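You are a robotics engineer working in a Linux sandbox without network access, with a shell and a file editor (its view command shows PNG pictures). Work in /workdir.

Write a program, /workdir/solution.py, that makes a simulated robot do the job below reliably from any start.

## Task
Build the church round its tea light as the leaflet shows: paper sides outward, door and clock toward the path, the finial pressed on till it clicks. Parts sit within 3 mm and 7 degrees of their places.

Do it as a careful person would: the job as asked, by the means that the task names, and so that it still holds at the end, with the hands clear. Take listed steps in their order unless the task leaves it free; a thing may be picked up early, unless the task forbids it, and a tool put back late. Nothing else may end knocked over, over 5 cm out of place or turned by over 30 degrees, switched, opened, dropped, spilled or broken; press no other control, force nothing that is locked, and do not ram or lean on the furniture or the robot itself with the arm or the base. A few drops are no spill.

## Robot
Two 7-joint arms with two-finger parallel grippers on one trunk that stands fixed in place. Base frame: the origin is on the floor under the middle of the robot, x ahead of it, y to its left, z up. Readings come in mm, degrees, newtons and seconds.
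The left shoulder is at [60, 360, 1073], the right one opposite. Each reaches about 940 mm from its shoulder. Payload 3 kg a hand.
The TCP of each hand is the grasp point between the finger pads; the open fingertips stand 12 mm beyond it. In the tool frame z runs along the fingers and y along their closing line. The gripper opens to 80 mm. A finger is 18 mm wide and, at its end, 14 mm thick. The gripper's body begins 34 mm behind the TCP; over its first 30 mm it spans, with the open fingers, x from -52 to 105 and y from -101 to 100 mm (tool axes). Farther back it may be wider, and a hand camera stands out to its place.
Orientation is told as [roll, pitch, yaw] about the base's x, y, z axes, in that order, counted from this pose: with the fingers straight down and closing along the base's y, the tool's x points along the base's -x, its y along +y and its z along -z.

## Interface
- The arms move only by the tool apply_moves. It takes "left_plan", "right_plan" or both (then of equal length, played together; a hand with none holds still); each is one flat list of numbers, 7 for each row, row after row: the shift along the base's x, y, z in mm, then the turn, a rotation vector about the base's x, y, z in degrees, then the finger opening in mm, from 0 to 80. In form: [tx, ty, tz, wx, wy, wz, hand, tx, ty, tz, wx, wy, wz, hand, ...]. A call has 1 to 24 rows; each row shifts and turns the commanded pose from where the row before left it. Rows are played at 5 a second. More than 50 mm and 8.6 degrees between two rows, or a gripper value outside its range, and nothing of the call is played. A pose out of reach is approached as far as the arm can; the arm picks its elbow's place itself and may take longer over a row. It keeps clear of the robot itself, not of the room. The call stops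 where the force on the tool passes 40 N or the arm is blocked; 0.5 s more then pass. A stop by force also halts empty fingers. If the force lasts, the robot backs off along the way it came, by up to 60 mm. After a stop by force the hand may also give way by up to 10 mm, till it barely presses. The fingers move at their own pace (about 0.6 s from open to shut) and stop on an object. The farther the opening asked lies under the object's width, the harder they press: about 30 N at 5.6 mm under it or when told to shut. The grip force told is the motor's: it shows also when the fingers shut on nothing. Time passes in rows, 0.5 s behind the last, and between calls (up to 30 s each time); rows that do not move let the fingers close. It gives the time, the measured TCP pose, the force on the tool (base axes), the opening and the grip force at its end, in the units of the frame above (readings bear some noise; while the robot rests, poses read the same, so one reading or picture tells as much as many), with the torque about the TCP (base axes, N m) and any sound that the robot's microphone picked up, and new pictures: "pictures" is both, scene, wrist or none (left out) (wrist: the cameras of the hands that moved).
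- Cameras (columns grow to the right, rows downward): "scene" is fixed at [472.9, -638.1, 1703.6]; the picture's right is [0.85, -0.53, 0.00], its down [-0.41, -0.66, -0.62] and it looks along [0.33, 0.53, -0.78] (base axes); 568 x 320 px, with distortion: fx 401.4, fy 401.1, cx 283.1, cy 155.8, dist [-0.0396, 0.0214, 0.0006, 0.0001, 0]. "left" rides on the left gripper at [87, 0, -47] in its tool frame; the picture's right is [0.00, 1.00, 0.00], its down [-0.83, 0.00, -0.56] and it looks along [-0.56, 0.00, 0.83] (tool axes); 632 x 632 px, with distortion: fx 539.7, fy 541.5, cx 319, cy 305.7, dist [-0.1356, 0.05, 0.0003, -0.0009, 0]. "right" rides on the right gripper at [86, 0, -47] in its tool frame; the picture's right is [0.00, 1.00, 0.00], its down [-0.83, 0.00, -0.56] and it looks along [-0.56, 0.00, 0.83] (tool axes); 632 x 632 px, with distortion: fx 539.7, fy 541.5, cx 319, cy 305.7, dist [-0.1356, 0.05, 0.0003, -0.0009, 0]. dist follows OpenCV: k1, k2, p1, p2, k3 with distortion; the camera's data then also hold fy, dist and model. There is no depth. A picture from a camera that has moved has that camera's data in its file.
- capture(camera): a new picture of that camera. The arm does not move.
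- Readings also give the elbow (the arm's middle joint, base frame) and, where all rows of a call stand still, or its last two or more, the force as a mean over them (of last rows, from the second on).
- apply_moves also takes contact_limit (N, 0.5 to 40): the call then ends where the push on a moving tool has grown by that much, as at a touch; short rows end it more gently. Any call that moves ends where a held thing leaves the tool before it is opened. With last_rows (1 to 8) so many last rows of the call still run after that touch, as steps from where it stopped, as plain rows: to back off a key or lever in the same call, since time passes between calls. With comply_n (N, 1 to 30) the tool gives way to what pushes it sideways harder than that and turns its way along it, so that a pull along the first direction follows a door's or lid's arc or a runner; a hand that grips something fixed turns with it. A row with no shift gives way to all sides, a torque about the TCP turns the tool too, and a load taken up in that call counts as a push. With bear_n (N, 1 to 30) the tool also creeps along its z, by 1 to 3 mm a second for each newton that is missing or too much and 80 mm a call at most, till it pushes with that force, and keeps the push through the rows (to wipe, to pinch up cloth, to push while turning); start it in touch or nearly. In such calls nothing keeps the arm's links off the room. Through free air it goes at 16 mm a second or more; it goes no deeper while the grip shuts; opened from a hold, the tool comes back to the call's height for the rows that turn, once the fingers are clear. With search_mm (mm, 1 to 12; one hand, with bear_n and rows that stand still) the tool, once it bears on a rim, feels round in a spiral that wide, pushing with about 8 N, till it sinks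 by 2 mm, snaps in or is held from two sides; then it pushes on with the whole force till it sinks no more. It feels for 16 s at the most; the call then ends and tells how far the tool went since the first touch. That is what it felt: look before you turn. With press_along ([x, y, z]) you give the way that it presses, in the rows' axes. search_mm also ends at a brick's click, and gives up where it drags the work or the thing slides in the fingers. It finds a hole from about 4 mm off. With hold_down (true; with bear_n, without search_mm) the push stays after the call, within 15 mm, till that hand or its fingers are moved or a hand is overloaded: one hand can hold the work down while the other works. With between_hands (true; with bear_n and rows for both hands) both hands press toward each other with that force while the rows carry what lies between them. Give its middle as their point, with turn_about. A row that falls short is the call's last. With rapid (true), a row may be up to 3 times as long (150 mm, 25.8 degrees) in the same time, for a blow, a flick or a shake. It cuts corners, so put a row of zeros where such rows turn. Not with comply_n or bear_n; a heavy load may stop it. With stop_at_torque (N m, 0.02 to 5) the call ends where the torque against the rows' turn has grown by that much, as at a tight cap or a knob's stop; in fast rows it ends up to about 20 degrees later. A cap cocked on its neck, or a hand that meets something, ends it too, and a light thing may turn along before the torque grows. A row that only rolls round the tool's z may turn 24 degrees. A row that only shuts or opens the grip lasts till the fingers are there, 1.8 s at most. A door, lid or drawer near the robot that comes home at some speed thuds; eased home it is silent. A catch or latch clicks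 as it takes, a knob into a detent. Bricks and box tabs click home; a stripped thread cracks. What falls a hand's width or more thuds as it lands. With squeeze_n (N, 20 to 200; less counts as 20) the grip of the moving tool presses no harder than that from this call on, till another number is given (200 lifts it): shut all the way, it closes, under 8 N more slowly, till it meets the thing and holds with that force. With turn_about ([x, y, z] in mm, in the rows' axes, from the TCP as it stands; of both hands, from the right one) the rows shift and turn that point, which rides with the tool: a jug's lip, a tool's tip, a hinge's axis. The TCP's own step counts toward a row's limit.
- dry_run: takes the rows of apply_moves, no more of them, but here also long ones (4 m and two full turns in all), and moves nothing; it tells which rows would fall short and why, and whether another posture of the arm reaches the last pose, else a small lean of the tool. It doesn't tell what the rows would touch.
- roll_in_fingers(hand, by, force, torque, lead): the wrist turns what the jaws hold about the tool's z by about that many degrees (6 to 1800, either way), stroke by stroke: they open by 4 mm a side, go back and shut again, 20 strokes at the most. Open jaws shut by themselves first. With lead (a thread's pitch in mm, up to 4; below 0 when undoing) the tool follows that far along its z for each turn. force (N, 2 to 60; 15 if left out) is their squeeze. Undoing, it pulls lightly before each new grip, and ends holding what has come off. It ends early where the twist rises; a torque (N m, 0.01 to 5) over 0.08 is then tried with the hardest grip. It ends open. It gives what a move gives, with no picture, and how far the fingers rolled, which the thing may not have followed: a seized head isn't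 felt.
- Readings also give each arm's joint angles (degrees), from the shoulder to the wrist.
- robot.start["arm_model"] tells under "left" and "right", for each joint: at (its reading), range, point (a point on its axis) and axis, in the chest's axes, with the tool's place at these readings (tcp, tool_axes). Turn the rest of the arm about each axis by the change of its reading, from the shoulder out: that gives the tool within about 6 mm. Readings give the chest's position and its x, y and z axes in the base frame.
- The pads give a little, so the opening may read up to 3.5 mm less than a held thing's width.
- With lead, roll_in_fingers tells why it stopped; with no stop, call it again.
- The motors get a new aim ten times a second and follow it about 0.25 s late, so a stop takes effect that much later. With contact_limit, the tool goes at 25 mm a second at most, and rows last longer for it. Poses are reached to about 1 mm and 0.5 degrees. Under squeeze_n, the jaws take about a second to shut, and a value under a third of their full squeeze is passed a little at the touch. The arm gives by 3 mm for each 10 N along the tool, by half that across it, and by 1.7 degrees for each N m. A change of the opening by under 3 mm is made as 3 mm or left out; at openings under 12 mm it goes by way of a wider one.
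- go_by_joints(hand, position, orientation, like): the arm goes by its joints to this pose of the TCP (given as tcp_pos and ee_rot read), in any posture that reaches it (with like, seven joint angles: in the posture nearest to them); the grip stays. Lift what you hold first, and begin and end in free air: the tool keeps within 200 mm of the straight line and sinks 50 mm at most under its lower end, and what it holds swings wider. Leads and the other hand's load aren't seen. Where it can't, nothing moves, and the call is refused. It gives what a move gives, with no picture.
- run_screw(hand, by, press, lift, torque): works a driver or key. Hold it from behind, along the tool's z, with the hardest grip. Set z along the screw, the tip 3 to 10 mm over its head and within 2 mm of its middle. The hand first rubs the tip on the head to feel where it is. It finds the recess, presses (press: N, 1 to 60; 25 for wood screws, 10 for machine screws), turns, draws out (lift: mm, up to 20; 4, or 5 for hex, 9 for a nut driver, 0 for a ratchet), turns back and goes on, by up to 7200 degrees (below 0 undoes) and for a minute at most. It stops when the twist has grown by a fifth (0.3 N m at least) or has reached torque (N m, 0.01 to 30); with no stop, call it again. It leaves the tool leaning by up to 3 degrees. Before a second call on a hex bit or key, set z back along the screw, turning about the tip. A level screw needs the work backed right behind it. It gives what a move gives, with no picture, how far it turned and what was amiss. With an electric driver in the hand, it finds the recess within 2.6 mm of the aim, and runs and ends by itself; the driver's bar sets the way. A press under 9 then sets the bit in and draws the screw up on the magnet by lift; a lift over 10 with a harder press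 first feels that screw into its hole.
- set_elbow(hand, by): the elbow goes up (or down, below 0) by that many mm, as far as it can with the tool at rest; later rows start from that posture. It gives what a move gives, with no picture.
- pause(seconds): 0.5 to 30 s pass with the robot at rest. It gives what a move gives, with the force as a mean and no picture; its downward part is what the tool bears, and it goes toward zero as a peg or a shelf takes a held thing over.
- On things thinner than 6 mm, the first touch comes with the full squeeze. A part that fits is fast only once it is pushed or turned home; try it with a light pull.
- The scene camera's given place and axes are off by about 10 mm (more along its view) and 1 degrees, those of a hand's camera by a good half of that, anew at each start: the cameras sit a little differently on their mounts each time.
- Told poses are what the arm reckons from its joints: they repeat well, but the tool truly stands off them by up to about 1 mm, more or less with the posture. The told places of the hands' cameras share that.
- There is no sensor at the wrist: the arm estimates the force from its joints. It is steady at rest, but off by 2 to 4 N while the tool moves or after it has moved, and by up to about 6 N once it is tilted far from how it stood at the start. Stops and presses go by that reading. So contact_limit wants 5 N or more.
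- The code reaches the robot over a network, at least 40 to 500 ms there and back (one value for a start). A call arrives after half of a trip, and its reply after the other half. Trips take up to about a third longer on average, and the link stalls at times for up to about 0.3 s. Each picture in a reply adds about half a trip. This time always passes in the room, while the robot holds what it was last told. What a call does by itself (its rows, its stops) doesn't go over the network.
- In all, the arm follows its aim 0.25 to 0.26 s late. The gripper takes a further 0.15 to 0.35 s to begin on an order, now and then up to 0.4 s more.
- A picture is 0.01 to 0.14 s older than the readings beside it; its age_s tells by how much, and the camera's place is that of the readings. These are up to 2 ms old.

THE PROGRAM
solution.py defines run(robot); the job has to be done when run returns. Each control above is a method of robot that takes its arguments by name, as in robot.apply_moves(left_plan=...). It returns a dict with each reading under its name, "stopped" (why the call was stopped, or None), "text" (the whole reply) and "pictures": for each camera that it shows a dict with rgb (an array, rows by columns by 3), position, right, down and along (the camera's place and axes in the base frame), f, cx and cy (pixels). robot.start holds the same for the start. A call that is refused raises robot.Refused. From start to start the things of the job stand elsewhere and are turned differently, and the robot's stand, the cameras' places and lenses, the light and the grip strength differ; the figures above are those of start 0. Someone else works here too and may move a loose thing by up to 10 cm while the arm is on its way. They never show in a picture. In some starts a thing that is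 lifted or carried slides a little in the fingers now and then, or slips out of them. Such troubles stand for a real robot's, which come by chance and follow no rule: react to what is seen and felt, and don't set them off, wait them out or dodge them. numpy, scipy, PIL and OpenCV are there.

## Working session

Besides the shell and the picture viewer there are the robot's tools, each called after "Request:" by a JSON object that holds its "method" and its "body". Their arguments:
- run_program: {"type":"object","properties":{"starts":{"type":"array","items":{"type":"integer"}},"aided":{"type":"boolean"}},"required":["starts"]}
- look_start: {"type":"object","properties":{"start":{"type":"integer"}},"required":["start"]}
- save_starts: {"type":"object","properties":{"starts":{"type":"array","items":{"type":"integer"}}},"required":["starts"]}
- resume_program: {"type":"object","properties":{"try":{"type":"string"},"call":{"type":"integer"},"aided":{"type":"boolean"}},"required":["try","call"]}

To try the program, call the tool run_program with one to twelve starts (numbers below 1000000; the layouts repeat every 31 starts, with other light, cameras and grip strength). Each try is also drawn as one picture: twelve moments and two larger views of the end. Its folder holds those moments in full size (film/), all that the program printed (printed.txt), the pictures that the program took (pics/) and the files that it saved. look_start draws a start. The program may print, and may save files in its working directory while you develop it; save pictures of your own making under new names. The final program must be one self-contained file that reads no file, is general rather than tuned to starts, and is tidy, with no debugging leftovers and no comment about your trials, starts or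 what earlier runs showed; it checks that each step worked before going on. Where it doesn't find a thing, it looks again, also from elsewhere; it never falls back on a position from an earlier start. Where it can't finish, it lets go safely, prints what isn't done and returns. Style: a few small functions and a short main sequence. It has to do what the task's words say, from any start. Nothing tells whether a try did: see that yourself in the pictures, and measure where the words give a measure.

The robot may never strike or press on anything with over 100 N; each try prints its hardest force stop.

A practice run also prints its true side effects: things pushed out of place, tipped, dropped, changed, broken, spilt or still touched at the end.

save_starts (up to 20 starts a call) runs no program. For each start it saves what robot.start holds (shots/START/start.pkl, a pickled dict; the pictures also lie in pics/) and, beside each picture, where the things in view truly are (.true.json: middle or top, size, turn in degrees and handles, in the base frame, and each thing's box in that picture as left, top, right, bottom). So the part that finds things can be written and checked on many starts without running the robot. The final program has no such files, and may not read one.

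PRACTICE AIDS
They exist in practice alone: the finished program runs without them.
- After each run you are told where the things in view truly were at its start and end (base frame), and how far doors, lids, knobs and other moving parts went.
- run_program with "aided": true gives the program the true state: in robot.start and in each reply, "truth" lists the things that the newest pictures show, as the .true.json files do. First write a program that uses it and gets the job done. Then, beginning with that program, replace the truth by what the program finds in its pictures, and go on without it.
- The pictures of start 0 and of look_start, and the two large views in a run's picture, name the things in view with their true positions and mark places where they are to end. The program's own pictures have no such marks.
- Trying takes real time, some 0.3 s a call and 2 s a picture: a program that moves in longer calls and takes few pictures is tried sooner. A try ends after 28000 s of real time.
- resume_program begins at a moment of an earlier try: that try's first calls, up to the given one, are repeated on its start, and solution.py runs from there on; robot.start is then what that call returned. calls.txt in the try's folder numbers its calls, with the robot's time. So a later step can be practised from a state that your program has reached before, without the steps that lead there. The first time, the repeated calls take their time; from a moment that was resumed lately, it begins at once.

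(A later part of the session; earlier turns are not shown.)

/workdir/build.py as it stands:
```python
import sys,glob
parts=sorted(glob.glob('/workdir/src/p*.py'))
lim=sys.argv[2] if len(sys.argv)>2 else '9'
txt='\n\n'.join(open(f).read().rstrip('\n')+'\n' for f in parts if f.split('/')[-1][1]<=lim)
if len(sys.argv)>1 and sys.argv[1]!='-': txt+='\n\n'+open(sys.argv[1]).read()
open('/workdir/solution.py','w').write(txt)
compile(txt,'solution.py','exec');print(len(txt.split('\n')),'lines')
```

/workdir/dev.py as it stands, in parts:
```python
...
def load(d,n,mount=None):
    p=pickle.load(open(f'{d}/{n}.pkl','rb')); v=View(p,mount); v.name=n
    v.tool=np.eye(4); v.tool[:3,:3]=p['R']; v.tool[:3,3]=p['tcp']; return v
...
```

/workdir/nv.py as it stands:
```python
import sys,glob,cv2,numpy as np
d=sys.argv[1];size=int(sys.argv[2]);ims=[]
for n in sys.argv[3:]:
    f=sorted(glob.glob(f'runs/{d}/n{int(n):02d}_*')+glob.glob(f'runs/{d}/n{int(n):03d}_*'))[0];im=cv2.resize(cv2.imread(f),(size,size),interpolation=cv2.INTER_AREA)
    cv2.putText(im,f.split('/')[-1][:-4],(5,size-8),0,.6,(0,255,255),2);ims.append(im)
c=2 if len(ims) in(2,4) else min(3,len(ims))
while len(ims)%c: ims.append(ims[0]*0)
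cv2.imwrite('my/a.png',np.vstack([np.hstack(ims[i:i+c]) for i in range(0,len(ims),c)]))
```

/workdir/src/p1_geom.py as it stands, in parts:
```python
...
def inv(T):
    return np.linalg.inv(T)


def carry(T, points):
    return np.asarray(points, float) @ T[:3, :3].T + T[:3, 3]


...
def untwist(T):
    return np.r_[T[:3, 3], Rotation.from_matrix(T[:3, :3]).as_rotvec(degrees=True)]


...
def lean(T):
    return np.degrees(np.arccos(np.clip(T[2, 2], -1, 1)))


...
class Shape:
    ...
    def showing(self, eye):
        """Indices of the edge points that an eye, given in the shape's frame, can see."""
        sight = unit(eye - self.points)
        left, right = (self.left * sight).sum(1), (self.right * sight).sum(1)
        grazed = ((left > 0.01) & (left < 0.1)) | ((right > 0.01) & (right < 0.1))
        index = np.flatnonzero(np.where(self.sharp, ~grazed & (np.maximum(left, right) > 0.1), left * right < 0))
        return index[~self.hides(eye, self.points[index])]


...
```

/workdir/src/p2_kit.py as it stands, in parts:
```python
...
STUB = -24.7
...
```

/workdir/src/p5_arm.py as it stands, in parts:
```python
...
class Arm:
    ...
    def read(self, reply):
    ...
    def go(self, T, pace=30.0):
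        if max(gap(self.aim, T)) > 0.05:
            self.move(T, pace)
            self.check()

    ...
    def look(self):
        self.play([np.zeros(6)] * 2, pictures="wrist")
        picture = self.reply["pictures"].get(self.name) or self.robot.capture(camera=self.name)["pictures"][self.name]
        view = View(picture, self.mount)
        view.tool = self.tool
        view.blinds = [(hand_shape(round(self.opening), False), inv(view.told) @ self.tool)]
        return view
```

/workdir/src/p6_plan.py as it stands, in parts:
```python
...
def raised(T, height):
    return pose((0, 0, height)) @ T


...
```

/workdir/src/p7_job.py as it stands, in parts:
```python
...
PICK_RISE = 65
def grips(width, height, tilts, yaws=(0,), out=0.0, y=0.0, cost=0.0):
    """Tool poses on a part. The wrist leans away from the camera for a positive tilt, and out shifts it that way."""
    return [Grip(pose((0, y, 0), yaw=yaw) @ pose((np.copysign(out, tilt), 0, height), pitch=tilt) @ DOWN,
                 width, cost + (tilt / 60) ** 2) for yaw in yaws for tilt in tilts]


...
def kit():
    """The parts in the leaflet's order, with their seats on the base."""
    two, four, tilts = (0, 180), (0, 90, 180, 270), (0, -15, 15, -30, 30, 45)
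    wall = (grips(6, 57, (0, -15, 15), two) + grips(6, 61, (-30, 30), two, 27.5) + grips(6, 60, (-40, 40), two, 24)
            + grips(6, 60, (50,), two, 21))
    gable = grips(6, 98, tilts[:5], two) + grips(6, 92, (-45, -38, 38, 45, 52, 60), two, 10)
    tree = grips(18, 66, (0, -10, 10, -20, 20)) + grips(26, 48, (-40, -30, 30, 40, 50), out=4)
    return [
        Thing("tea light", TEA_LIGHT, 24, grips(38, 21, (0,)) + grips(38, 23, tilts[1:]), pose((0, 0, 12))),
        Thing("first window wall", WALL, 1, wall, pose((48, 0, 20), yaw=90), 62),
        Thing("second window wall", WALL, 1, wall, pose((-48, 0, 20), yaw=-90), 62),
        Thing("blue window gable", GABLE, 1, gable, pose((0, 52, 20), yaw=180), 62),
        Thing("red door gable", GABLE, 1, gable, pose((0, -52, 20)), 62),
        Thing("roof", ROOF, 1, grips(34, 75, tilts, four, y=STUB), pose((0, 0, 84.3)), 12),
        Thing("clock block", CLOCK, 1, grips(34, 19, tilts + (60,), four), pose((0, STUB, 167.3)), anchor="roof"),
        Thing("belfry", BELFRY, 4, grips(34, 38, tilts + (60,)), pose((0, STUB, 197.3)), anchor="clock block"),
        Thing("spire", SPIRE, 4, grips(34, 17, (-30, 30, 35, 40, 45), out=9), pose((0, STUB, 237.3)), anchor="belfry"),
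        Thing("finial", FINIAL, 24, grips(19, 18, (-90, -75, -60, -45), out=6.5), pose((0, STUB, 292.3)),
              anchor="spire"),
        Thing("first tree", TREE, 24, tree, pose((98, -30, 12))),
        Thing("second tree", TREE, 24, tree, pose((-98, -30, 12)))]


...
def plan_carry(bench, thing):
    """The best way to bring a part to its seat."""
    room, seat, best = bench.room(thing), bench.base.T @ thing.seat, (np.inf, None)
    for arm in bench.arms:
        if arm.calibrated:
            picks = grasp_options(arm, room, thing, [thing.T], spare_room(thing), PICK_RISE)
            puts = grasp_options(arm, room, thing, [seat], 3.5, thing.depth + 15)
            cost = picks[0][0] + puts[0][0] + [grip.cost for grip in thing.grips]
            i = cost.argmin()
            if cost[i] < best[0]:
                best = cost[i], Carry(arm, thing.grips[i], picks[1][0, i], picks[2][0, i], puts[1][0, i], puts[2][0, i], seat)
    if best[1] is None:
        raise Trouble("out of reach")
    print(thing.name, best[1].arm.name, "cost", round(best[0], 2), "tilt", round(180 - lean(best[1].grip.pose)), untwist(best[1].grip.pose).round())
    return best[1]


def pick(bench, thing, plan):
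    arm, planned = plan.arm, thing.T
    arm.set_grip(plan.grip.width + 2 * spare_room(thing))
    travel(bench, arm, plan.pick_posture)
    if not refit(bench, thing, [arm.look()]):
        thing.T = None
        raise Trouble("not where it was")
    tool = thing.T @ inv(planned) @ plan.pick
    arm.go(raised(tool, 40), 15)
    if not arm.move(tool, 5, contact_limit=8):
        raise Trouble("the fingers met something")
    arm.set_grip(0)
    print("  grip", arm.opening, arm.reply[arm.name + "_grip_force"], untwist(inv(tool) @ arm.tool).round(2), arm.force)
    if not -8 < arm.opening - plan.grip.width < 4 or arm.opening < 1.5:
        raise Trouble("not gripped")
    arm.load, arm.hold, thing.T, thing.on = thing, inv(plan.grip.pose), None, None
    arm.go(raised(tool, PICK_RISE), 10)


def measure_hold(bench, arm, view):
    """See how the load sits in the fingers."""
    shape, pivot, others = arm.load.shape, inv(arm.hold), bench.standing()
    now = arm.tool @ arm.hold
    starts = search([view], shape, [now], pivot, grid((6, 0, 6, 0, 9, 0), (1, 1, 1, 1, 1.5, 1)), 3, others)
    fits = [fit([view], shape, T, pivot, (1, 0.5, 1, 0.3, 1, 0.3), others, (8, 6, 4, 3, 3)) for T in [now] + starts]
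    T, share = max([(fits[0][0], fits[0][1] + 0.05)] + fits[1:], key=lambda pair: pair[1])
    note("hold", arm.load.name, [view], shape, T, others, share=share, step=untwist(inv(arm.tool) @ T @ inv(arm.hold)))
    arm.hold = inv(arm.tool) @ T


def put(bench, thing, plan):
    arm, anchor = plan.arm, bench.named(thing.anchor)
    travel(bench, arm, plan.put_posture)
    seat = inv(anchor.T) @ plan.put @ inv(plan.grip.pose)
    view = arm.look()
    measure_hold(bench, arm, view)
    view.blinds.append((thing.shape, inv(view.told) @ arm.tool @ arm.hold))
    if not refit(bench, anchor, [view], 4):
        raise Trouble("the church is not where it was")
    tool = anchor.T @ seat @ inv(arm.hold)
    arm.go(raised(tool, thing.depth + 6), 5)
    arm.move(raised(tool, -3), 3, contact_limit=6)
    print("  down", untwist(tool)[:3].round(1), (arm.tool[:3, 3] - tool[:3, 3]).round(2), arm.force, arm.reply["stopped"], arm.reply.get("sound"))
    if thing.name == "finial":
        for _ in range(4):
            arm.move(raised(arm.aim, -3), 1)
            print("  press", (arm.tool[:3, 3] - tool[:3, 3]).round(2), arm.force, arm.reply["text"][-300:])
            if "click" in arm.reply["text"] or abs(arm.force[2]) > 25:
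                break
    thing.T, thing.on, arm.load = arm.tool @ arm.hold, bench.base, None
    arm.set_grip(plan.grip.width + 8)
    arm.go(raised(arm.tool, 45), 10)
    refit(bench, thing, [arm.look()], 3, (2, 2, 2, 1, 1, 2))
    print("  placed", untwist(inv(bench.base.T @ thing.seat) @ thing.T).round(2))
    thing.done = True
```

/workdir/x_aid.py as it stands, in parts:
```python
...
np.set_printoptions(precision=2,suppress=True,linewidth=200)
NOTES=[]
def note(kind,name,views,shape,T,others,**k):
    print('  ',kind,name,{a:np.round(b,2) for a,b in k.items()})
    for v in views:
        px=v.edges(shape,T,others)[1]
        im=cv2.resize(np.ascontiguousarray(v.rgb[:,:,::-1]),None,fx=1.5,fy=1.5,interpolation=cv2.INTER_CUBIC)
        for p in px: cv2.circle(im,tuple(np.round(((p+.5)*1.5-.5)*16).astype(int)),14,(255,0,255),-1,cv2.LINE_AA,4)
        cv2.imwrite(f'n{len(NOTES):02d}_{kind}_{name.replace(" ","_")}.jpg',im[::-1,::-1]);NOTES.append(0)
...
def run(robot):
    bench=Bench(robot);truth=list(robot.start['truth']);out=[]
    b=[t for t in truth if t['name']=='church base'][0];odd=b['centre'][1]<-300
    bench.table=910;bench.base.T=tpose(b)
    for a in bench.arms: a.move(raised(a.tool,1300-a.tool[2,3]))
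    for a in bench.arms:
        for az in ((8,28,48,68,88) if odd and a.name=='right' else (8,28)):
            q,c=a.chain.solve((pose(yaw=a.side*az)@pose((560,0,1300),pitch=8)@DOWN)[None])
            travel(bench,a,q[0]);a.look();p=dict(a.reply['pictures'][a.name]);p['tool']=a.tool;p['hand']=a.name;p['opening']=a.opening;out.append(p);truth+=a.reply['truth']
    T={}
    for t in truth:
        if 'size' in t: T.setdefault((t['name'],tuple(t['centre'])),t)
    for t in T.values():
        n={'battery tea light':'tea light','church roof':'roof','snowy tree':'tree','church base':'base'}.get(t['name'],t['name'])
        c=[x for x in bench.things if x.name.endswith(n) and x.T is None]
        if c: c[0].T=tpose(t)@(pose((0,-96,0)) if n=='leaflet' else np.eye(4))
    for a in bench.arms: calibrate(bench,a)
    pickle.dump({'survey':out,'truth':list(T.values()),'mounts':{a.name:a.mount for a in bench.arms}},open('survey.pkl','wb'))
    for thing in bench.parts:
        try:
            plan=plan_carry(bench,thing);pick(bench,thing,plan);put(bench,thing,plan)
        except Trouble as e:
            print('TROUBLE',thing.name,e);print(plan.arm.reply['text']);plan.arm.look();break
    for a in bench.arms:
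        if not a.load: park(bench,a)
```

View /workdir/my/a.png

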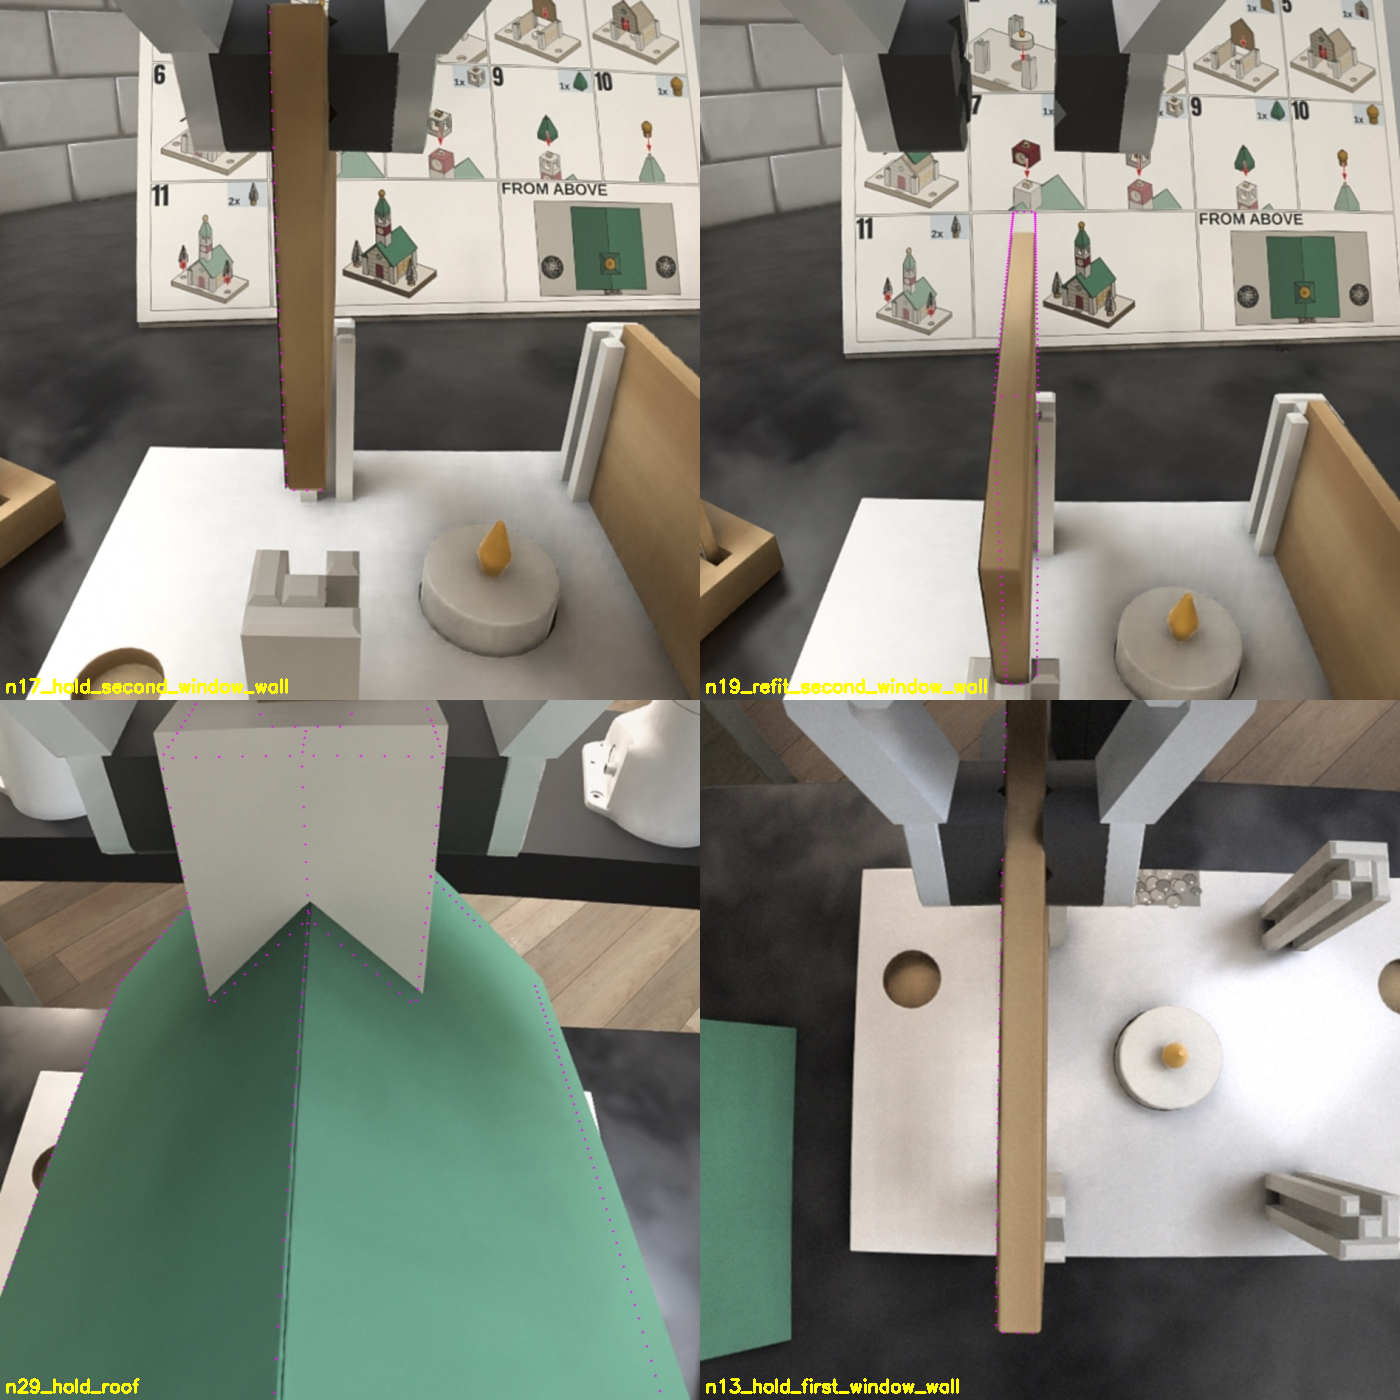

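```bash
cd /workdir; python3 - <<'E'
s=open('src/p1_geom.py').read()
old=s[s.index("        grazed = "):s.index("        return index[~self.hides")]
s=s.replace(old,"""        index = np.flatnonzero((left * right < 0) | (self.sharp & (np.minimum(left, right) > 0.1)))
""")
open('src/p1_geom.py','w').write(s)
s=open('src/p7_job.py').read()
s=s.replace("grips(34, 75, tilts, four, y=STUB), pose","grips(34, 75, tilts, (90, 270), y=STUB), pose")
s=s.replace("    arm.go(raised(tool, PICK_RISE), 10)\n","    arm.go(raised(tool, PICK_RISE), 10)\n    held(arm, 'lifted')\n")
s=s.replace("    measure_hold(bench, arm, view)\n","    held(arm, 'hover', view)\n")
open('src/p7_job.py','w').write(s)
s=open('x_aid.py').read()
s=s.replace("    print('  ',kind,name,{a:np.round(b,2) for a,b in k.items()})\n","    if VERB or k.get('share',1)<.45: print('  ',len(NOTES),kind,name,' '.join(f'{a}={np.round(b,2)}' for a,b in k.items()))\n")
s=s.replace("NOTES=[]","""NOTES=[];VERB=0
def held(arm,when,view=None):
    view=view or arm.look();T=arm.tool@arm.hold;sh=arm.load.shape;m=carry(T,sh.middle)
    c=[t for t in arm.reply['truth'] if 'size' in t and abs(t['size'][2]-np.ptp(sh.corners[:,2]))<1.5]
    if c:
        t=min(c,key=lambda t:np.linalg.norm(t['centre']-m));print('   ',when,len(NOTES),np.round(t['centre']-m,1),'tilt',t['tilt'],round(lean(T)),'t',round(arm.reply['t']))
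    note('hold',arm.load.name,[view],sh,T,[])
""")
s=s.replace("print(plan.arm.reply['text']);","")
open('x_aid.py','w').write(s)
s=open('src/p7_job.py').read()
s=s.replace("""    print("  grip", arm.opening, arm.reply[arm.name + "_grip_force"], untwist(inv(tool) @ arm.tool).round(2), arm.force)\n""","")
s=s.replace("""print("  down", untwist(tool)[:3].round(1), (arm.tool[:3, 3] - tool[:3, 3]).round(2), arm.force, arm.reply["stopped"], arm.reply.get("sound"))""","""print("  down", arm.opening, (arm.tool[:3, 3] - tool[:3, 3]).round(1), arm.force, bool(arm.reply["stopped"]))""")
s=s.replace("""arm.force, arm.reply["text"][-300:])""","""arm.force, arm.reply["stopped"], [l for l in arm.reply["text"].split("\\n") if "click" in l], [k for k in arm.reply if "sound" in k or "hear" in k])""")
s=s.replace(""", untwist(best[1].grip.pose).round())""",")")
open('src/p7_job.py','w').write(s)
E
echo "import sys; sys.stdout=open('log.txt','w',buffering=1)" | cat - x_aid.py > /tmp/x.py; mv /tmp/x.py x_aid.py; python3 build.py x_aid.py
```

```text
958 lines
```

Request:
{"method": "run_program", "body": {"starts": [0,1,2], "aided": true}}

```text
start 0: the program ran to its end; ended at 159 s after 88 calls; force stops 0; side effects: none; picture: runs/010_start0/film.png
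truly, at the start (base frame, mm): church base middle [652.0, -32.0, 951.0], turned -90.0 degrees; battery tea light middle [562.0, -196.0, 928.0], turned 26.0 degrees; window wall middle [598.0, 233.0, 949.0], turned -115.0 degrees; window wall middle [636.0, 215.0, 949.0], turned -115.0 degrees; red door gable middle [674.0, 197.0, 975.0], turned -115.0 degrees; blue window gable middle [712.0, 180.0, 975.0], turned -115.0 degrees; church roof middle [705.0, -244.0, 955.0], turned -90.0 degrees; clock block middle [767.0, -363.0, 929.0], turned 34.0 degrees; belfry middle [632.0, -359.0, 934.0], turned 50.0 degrees; spire middle [896.0, -335.0, 941.0], turned -126.0 degrees; snowy tree middle [682.0, 354.0, 957.0], turned 13.0 degrees; snowy tree middle [753.0, 300.0, 957.0], turned 166.0 degrees; finial middle [818.0, -332.0, 919.0], turned -25.0 degrees; wall holder middle [655.0, 206.0, 919.0], turned -115.0 degrees; leaflet middle [1005.0, -51.0, 1043.0], turned -84.0 degrees
truly, at the end (base frame, mm): church base middle [652.0, -32.0, 951.0], turned -90.0 degrees; battery tea light middle [651.0, -31.0, 941.0], turned -168.0 degrees; window wall middle [651.0, -80.0, 963.0], turned 0.0 degrees; window wall middle [636.0, 215.0, 949.0], turned -115.0 degrees; red door gable middle [674.0, 197.0, 975.0], turned -115.0 degrees; blue window gable middle [712.0, 180.0, 975.0], turned -115.0 degrees; church roof middle [705.0, -244.0, 955.0], turned -90.0 degrees; clock block middle [767.0, -363.0, 929.0], turned 34.0 degrees; belfry middle [632.0, -359.0, 934.0], turned 50.0 degrees; spire middle [896.0, -335.0, 941.0], turned -126.0 degrees; snowy tree middle [682.0, 354.0, 957.0], turned 13.0 degrees; snowy tree middle [753.0, 300.0, 957.0], turned 166.0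 degrees; finial middle [818.0, -332.0, 919.0], turned -25.0 degrees; red mailer front wall middle [325.0, 558.0, 911.0], turned to 0.0 degrees (shut 90.0, open 0.0); red mailer right front ear middle [409.0, 475.0, 911.0], turned to -0.0 degrees (shut 90.0, open 0.0); red mailer middle [387.0, 620.0, 911.0], turned -45.0 degrees
truly, parts that move: red mailer front wall turns from 90 (shut) to 0 (open) degrees: 0 at the start, 0 to 0 on the way, 0 at the end; red mailer right front ear turns from 90 (shut) to 0 (open) degrees: -0 at the start, -0 to -0 on the way, -0 at the end; red mailer right inner wall turns from 90 (shut) to 0 (open) degrees: 0 at the start, 0 to 0 on the way, 0 at the end

start 1: the program ran to its end; ended at 470 s after 263 calls; force stops 0; side effects: church finial on the floor; church tree0 is still touched; picture: runs/010_start1/film.png
truly, at the start (base frame, mm): church base middle [652.0, -32.0, 951.0], turned -90.0 degrees; battery tea light middle [574.0, -212.0, 928.0], turned -55.0 degrees; window wall middle [595.0, 201.0, 949.0], turned -105.0 degrees; window wall middle [636.0, 190.0, 949.0], turned -105.0 degrees; red door gable middle [676.0, 180.0, 975.0], turned -105.0 degrees; blue window gable middle [717.0, 169.0, 975.0], turned -105.0 degrees; church roof middle [705.0, -244.0, 955.0], turned -90.0 degrees; clock block middle [603.0, -293.0, 929.0], turned -56.0 degrees; belfry middle [848.0, -353.0, 934.0], turned 95.0 degrees; spire middle [662.0, -385.0, 941.0], turned -133.0 degrees; snowy tree middle [689.0, 370.0, 957.0], turned 101.0 degrees; snowy tree middle [847.0, 113.0, 957.0], turned -171.0 degrees; finial middle [776.0, -449.0, 919.0], turned 138.0 degrees; wall holder middle [656.0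, 185.0, 919.0], turned -105.0 degrees; house ornament middle [551.0, 354.0, 919.0], turned -40.0 degrees; glitter tin middle [620.0, 422.0, 919.0], turned -45.0 degrees
truly, at the end (base frame, mm): church base middle [652.0, -31.0, 951.0], turned -90.0 degrees; red door gable middle [600.0, -32.0, 989.0], turned -90.0 degrees; church roof middle [652.0, -32.0, 1040.0], turned -90.0 degrees; clock block middle [627.0, -32.0, 1097.0], turned -90.0 degrees; belfry middle [627.0, -31.0, 1132.0], turned -90.0 degrees; spire middle [627.0, -31.0, 1179.0], turned 90.0 degrees; snowy tree middle [329.0, 520.0, 1299.0], turned 97.0 degrees; snowy tree middle [847.0, 113.0, 957.0], turned -171.0 degrees; finial middle [488.0, -112.0, 15.0], turned -167.0 degrees; red mailer front wall middle [325.0, 558.0, 911.0], turned to 0.0 degrees (shut 90.0, open 0.0); red mailer right front ear middle [409.0, 475.0, 911.0], turned to -0.0 degrees (shut 90.0, open 0.0); red mailer middle [387.0, 620.0, 911.0], turned -45.0 degrees; red mailer right outer wall middle [480.0, 527.0, 911.0], turned to -0.0 degrees (shut 90.0, open 0.0); red mailer left front ear middle [241.0, 643.0, 911.0], turned to -0.0 degrees (shut 90.0, open 0.0); red mailer right wall top middle [507.0, 500.0, 911.0], turned to 0.0 degrees (shut 90.0, open 0.0); red mailer left outer wall middle [293.0, 714.0, 911.0], turned to -0.0 degrees (shut 90.0, open 0.0)
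truly, parts that move: red mailer right inner wall turns from 90 (shut) to 0 (open) degrees: 0 at the start, 0 to 0 on the way, 0 at the end; red mailer front wall turns from 90 (shut) to 0 (open) degrees: 0 at the start, 0 to 0 on the way, 0 at the end; red mailer right outer wall turns from 90 (shut) to 0 (open) degrees: -0 at the start, -0 to -0 on the way, -0 at the end; red mailer right front ear turns from 90 (shut) to 0 (open) degrees: -0 at the start, -0 to -0 on the way, -0 at the end; red mailer right wall top turns from 90 (shut) to 0 (open) degrees: 0 at the start, 0 to 0 on the way, 0 at the end; red mailer left front ear turns from 90 (shut) to 0 (open) degrees: -0 at the start, -0 to -0 on the way, -0 at the end; red mailer left outer wall turns from 90 (shut) to 0 (open) degrees: -0 at the start, -0 to -0 on the way, -0 at the end

start 2: the program ran to its end; ended at 456 s after 267 calls; force stops 0; side effects: none; picture: runs/010_start2/film.png
truly, at the start (base frame, mm): church base middle [652.0, -32.0, 951.0], turned -90.0 degrees; battery tea light middle [707.0, -375.0, 928.0], turned 99.0 degrees; window wall middle [593.0, 178.0, 949.0], turned -93.0 degrees; window wall middle [635.0, 175.0, 949.0], turned -93.0 degrees; red door gable middle [677.0, 173.0, 975.0], turned -93.0 degrees; blue window gable middle [719.0, 171.0, 975.0], turned -93.0 degrees; church roof middle [748.0, -209.0, 955.0], turned -71.0 degrees; clock block middle [559.0, -210.0, 929.0], turned -61.0 degrees; belfry middle [575.0, -284.0, 934.0], turned 117.0 degrees; spire middle [660.0, -319.0, 941.0], turned 104.0 degrees; snowy tree middle [796.0, 113.0, 957.0], turned -48.0 degrees; snowy tree middle [754.0, 278.0, 957.0], turned -147.0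 degrees; finial middle [817.0, -359.0, 919.0], turned -12.0 degrees; wall holder middle [656.0, 174.0, 919.0], turned -93.0 degrees; house ornament middle [551.0, 354.0, 919.0], turned -40.0 degrees
truly, at the end (base frame, mm): church base middle [652.0, -32.0, 951.0], turned -90.0 degrees; red door gable middle [600.0, -31.0, 989.0], turned -90.0 degrees; church roof middle [651.0, -31.0, 1041.0], turned -90.0 degrees; clock block middle [625.0, -32.0, 1097.0], turned -89.0 degrees; belfry middle [605.0, -239.0, 927.0], turned 122.0 degrees; spire middle [632.0, -123.0, 943.0], turned 93.0 degrees; snowy tree middle [796.0, 113.0, 957.0], turned -48.0 degrees; snowy tree middle [754.0, 278.0, 957.0], turned -147.0 degrees; finial middle [634.0, -161.0, 935.0], turned 20.0 degrees; red mailer front wall middle [325.0, 558.0, 911.0], turned to 0.0 degrees (shut 90.0, open 0.0); red mailer right front ear middle [409.0, 475.0, 911.0], turned to -0.0 degrees (shut 90.0, open 0.0); red mailer middle [387.0, 620.0, 911.0], turned -45.0 degrees; red mailer right outer wall middle [480.0, 527.0, 911.0], turned to -0.0 degrees (shut 90.0, open 0.0); red mailer right wall top middle [507.0, 500.0, 911.0], turned to 0.0 degrees (shut 90.0, open 0.0); red mailer back wall middle [449.0, 683.0, 911.0], turned to -0.0 degrees (shut 90.0, open 0.0); red mailer right inner wall middle [533.0, 474.0, 911.0], turned to 0.0 degrees (shut 90.0, open 0.0)
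truly, parts that move: red mailer front wall turns from 90 (shut) to 0 (open) degrees: 0 at the start, 0 to 0 on the way, 0 at the end; red mailer back wall turns from 90 (shut) to 0 (open) degrees: -0 at the start, -0 to -0 on the way, -0 at the end; red mailer right front ear turns from 90 (shut) to 0 (open) degrees: -0 at the start, -0 to -0 on the way, -0 at the end; red mailer right inner wall turns from 90 (shut) to 0 (open) degrees: 0 at the start, 0 to 0 on the way, 0 at the end; red mailer right back ear turns from 90 (shut) to 0 (open) degrees: 0 at the start, 0 to 0 on the way, 0 at the end; red mailer right lid wing turns from 90 (shut) to 0 (open) degrees: 0 at the start, 0 to 0 on the way, 0 at the end; red mailer right outer wall turns from 90 (shut) to 0 (open) degrees: -0 at the start, -0 to -0 on the way, -0 at the end; red mailer right wall top turns from 90 (shut) to 0 (open) degrees: 0 at the start, 0 to 0 on the way, 0 at the end
```

```bash
cd /workdir; for s in 0 1 2; do echo "== $s"; sed 's/  */ /g' runs/010_start$s/log.txt | cut -c1-200 | awk '/^ /{printf "%s |",$0;next}{printf "\n%s |",$0}'; echo; done
```

```text
== 0

mount right [-5.69 1.96 3.49 0.56 -0.16 -0.63 -1.15 0.29 0.28 0.11] 0.2 |
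mount left [-4.48 8.49 -4.73 0.05 0.65 -0.44 0.33 -0.1 -0.22 -0.04] 0.35 |
tea light right cost 2.17 tilt 15 | lifted 9 [-0.5 -0.4 -1.3] tilt 0 0 t 99 | hover 10 [ 0.5 -0.9 -1.1] tilt 0 0 t 108 | down 36.5 [-0.8 -0.1 8.1] [-0.4 -1.6 0.9] True | 12 refit tea light share=0.35 step=[ 0.36 -0.32 0.1 -0.37 -0.62 0.65] | placed [ -0.22 -1.23 8.16 -0.85 -0.27 -89.27] |
first window wall left cost 1.18 tilt 30 | lifted 14 [-0.6 -1.1 0.6] tilt 0 0 t 136 | hover 15 [0.5 0.5 0.3] tilt 0 0 t 146 | down 5.5 [-0.3 -0.1 58.8] [ 0.1 -0.1 -0.7] True | placed [-1.88 -0.01 59.84 -0.07 0.16 0.85] |
TROUBLE second window wall out of reach |
== 1

mount right [-2.6 2.08 12.85 -0.13 -0.04 0.23 -0.01 -1. -0.03 0.01] 0.27 |
mount left [-2.93 3.38 -9.5 0.12 -0.03 -0.38 -1.16 0.32 -0.04 0.08] 0.2 |
tea light right cost 2.17 tilt 15 | lifted 9 [ 0.7 0.5 -1.3] tilt 0 0 t 104 | hover 10 [-0.3 0.6 -0.8] tilt 0 0 t 112 | down 36.5 [ 0.4 -0.1 1.6] [ 0.6 -1.9 0.1] True | placed [ -0.15 -0.25 1.74 0.31 0.49 -89.81] |
first window wall left cost 1.91 tilt 30 | lifted 14 [ 0.6 -1.1 0.4] tilt 0 0 t 140 | hover 15 [ 1.3 -0.1 -0.2] tilt 0 0 t 150 | down 5.3 [ 0.2 -0.5 0.4] [-0.7 1. 0.4] True | placed [ 0.39 0.11 0.78 -0.18 -0.1 -0.07] |
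second window wall right cost 2.57 tilt 30 | lifted 19 [-0.6 0.8 -0.2] tilt 0 0 t 183 | hover 20 [-0.7 0.6 -0.7] tilt 0 0 t 189 | down 5.3 [0.2 0.1 1.2] [-0.1 0.8 1. ] True | placed [-2.29 -0.38 0.54 -0.09 -0.98 0.25] |
blue window gable left cost 0.05 tilt 0 | lifted 24 [-0.1 -0.4 0.1] tilt 0 0 t 221 | hover 25 [-0.3 -0.3 0.4] tilt 0 0 t 229 | down 5.5 [ 0.2 -0.4 0. ] [-1.4 0.6 3.7] False | placed [-1.61 -0.73 1.02 -0.33 1.19 0.04] |
red door gable left cost 0.0 tilt 0 | lifted 29 [ 0.9 -0.3 1.1] tilt 0 0 t 255 | hover 30 [-0.2 -0.4 1.3] tilt 0 0 t 262 | down 5.5 [ 0.2 -0.1 -0.5] [-1.3 0. -0.1] True | placed [-2.97 -0.67 -1.38 0.14 0.07 -0.31] |
roof right cost 0.0 tilt 0 | lifted 34 [ 1.6 0.7 -0.5] tilt 0 0 t 296 | hover 35 [ 0.7 1.2 -0.7] tilt 0 0 t 303 | down 33.6 [-0.3 0.1 1.2] [-1. -0.7 4.8] False | placed [-0.23 0.28 1.06 0.22 -0.06 -0.5 ] |
clock block right cost 0.14 tilt 15 | lifted 39 [ 0.5 -0.6 -0.4] tilt 0 0 t 327 | hover 40 [-0.6 -0.4 -0.3] tilt 0 0 t 333 | down 33.6 [0.1 0.6 1.6] [-0.3 -0.7 0.6] True | placed [-0.33 -0.96 0.09 0.1 0. 0.34] |
belfry right cost 0.07 tilt 15 | lifted 44 [ 0.4 0.9 -0.3] tilt 0 0 t 357 | hover 45 [-1.1 0.3 -0.2] tilt 0 0 t 365 | down 33.1 [ 0.2 -0.2 0.8] [ 0.5 -2.7 5.4] False | placed [ 0.16 -2.14 0.31 0.11 0.46 -90.08] |
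spire right cost 1.05 tilt 30 | lifted 49 [-0.8 1.5 -4.6] tilt 4 0 t 392 | hover 50 [ 1. 0.7 -5.1] tilt 4 0 t 399 | down 33.2 [ 0.1 -0.2 6.8] [-0.7 -0.2 2.4] True | placed [ 0.03 -0.26 2.79 0.26 0.75 -90.35] |
finial right cost 2.85 tilt 75 | lifted 54 [ 1.3 -0. 0.8] tilt 94 94 t 422 | hover 55 [ 0.4 0.5 -0.8] tilt 0 0 t 429 | down 17.5 [-0.6 -0.4 9.3] [ 2.8 -4.3 0.1] True | press [-0.84 -0.11 8.98] [ 3.8 -4. 4.9] None [] [] | press [-1.04 0.09 8.38] [ 3.3 -3.9 10.6] None [] [] | press [-0.84 0.39 1.48] [ 3.1 -3.9 3.2] None [] [] | press [-1.24 0.49 0.98] [ 2.6 -2.8 7.4] None [] [] | 57 refit finial share=0.15 step=[ 0.92 0.01 0.56 -0.21 -0.05 0.08] | placed [ -2.87 -4.32 0.99 -0.06 0.44 -133.43] |
first tree left cost 0.34 tilt 30 |
TROUBLE first tree not gripped |
== 2

mount right [ 5.47 2.31 4.58 0.1 0.2 0.38 -0.08 -1.11 0.04 -0.03] 0.35 |
mount left [-0.13 -2.43 1.46 -0.14 0.5 -0.21 -0.55 0.56 -0.18 0.02] 0.39 |
tea light right cost 2.17 tilt 15 | lifted 9 [ 0.6 0.3 -0.4] tilt 0 0 t 101 | hover 10 [ 1.3 0.7 -0.7] tilt 0 0 t 106 | down 36.7 [-0. 0.3 1.5] [ 0.2 -2.1 0.8] True | placed [ -0.52 -0.18 1.51 -0.39 -0.17 -90.24] |
first window wall left cost 1.25 tilt 30 | lifted 14 [-0.7 -0.4 0.8] tilt 0 0 t 133 | hover 15 [0.1 0.2 1.1] tilt 0 0 t 143 | down 5.6 [-0.4 0.1 -0.6] [-0.5 0. 0.8] True | placed [ 0.27 0.31 -2.79 -0.02 -0.21 0.01] |
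second window wall left cost 1.88 tilt 30 | lifted 19 [-0.2 0.2 0.3] tilt 0 0 t 167 | hover 20 [ 0.1 -0.6 -0. ] tilt 0 0 t 174 | down 5.6 [ 0.1 -0.3 0.2] [-2.2 1.6 0.5] True | placed [-2.06 0.27 -3.72 0.11 -0.13 -0.14] |
blue window gable left cost 0.35 tilt 0 | lifted 24 [ 0.2 -0.3 -0.4] tilt 0 0 t 202 | hover 25 [-0.1 -0.1 -0.1] tilt 0 0 t 210 | down 5.6 [ 0.5 0.3 -0.2] [-0.1 0.8 0.5] True | placed [ 0.08 -0.39 0.14 -0.23 0.39 -0.19] |
red door gable left cost 0.0 tilt 0 | lifted 29 [-0.3 -0.3 0.1] tilt 0 0 t 237 | hover 30 [-0.5 -0.3 -0.4] tilt 0 0 t 242 | down 5.6 [ 0.7 -0.2 -0.6] [0.2 0. 0.8] True | placed [ 2.74 -0.97 -2.52 -0.33 0.11 -0.53] |
roof right cost 0.0 tilt 0 | lifted 34 [ 0.8 0.7 -0.2] tilt 0 0 t 275 | hover 35 [ 1.1 0.8 -0.9] tilt 0 0 t 280 | down 33.7 [0.4 0.3 1. ] [ 0.7 -1.7 1.2] True | placed [-0.15 0.1 0.82 -0. -0.09 -0.01] |
clock block left cost 0.0 tilt 0 | lifted 39 [-0.3 0. 1.2] tilt 0 0 t 312 | hover 40 [-0.7 -0.2 0.3] tilt 0 0 t 317 | down 33.7 [-0. -0.3 0.1] [-0.6 0.3 5.7] False | placed [ 0.03 -0.14 0.22 0.13 0.11 0.01] |
belfry right cost 0.0 tilt 0 | lifted 44 [ 0.2 0.2 -0.4] tilt 0 0 t 345 | hover 45 [0.2 1. 0.3] tilt 0 0 t 353 | down 33.1 [ 0.4 -0.4 0.9] [ 0.9 -1.8 1.7] True | placed [ -0.34 -2.16 0.42 -0.03 0.29 -90.02] |
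spire right cost 0.32 tilt 30 | lifted 49 [ 0.5 1.1 -1. ] tilt 0 0 t 377 | hover 50 [-1.5 0.3 -1.2] tilt 0 0 t 385 | down 33.5 [-0.7 -0.2 1.7] [ 2. -0.7 1.5] True | placed [ 0.08 -1.4 1.42 0.34 0.26 -90.23] |
finial right cost 3.01 tilt 90 | lifted 54 [ 1.4 0.4 -0. ] tilt 94 94 t 410 | hover 55 [ 0.3 -0. 0.3] tilt 0 0 t 417 | down 17.6 [-0.5 0.1 1.2] [-1.1 -7.9 4. ] True | press [-0.53 0.02 0.81] [-0.7 -7.9 9.2] None [] [] | press [-0.93 0.22 0.31] [-0.9 -7.8 15.5] None [] [] | press [-0.73 0.82 -1.89] [-0.5 -8.5 16.5] None [] ['heard'] | press [-1.03 -0.08 -4.29] [-0.6 -8.1 18.2] None [] [] | 57 refit finial share=0.31 step=[ 1.69 0.03 -0.31 0.11 -0.23 0.03] | placed [ -1.45 -2.35 -4.59 -0.63 0.07 -135.05] |
first tree left cost 0.45 tilt 30 |
TROUBLE first tree the fingers met something |
```

```bash
cd /workdir; python3 nv.py 010_start2 520 53 55 57 58 49 35; grep -n . runs/010_start2/calls.txt | tail -32 | cut -d: -f2 | tr '\n' ';'; ls runs/010_start2/film
```

```text
236 408.9 s apply_moves;237 409.9 s apply_moves;238 412.8 s go_by_joints;239 415.0 s go_by_joints;240 416.4 s go_by_joints;241 417.4 s apply_moves;242 418.6 s apply_moves;243 420.6 s apply_moves;244 421.9 s apply_moves;245 423.1 s apply_moves;246 424.3 s apply_moves;247 425.5 s apply_moves;248 427.4 s apply_moves;249 428.9 s apply_moves;250 429.9 s apply_moves;251 431.4 s apply_moves;252 432.7 s go_by_joints;253 434.7 s go_by_joints;254 436.8 s go_by_joints;255 437.6 s go_by_joints;256 439.9 s go_by_joints;257 441.8 s go_by_joints;258 442.8 s go_by_joints;259 443.8 s apply_moves;260 444.9 s apply_moves;261 446.0 s apply_moves;262 447.0 s apply_moves;263 448.1 s go_by_joints;264 448.9 s go_by_joints;265 450.2 s go_by_joints;266 452.9 s go_by_joints;267 455.6 s go_by_joints;00_0s.png
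01_23s.png
02_48s.png
03_72s.png
04_96s.png
05_124s.png
06_150s.png
07_193s.png
08_242s.png
09_300s.png
10_373s.png
11_456s.png
```

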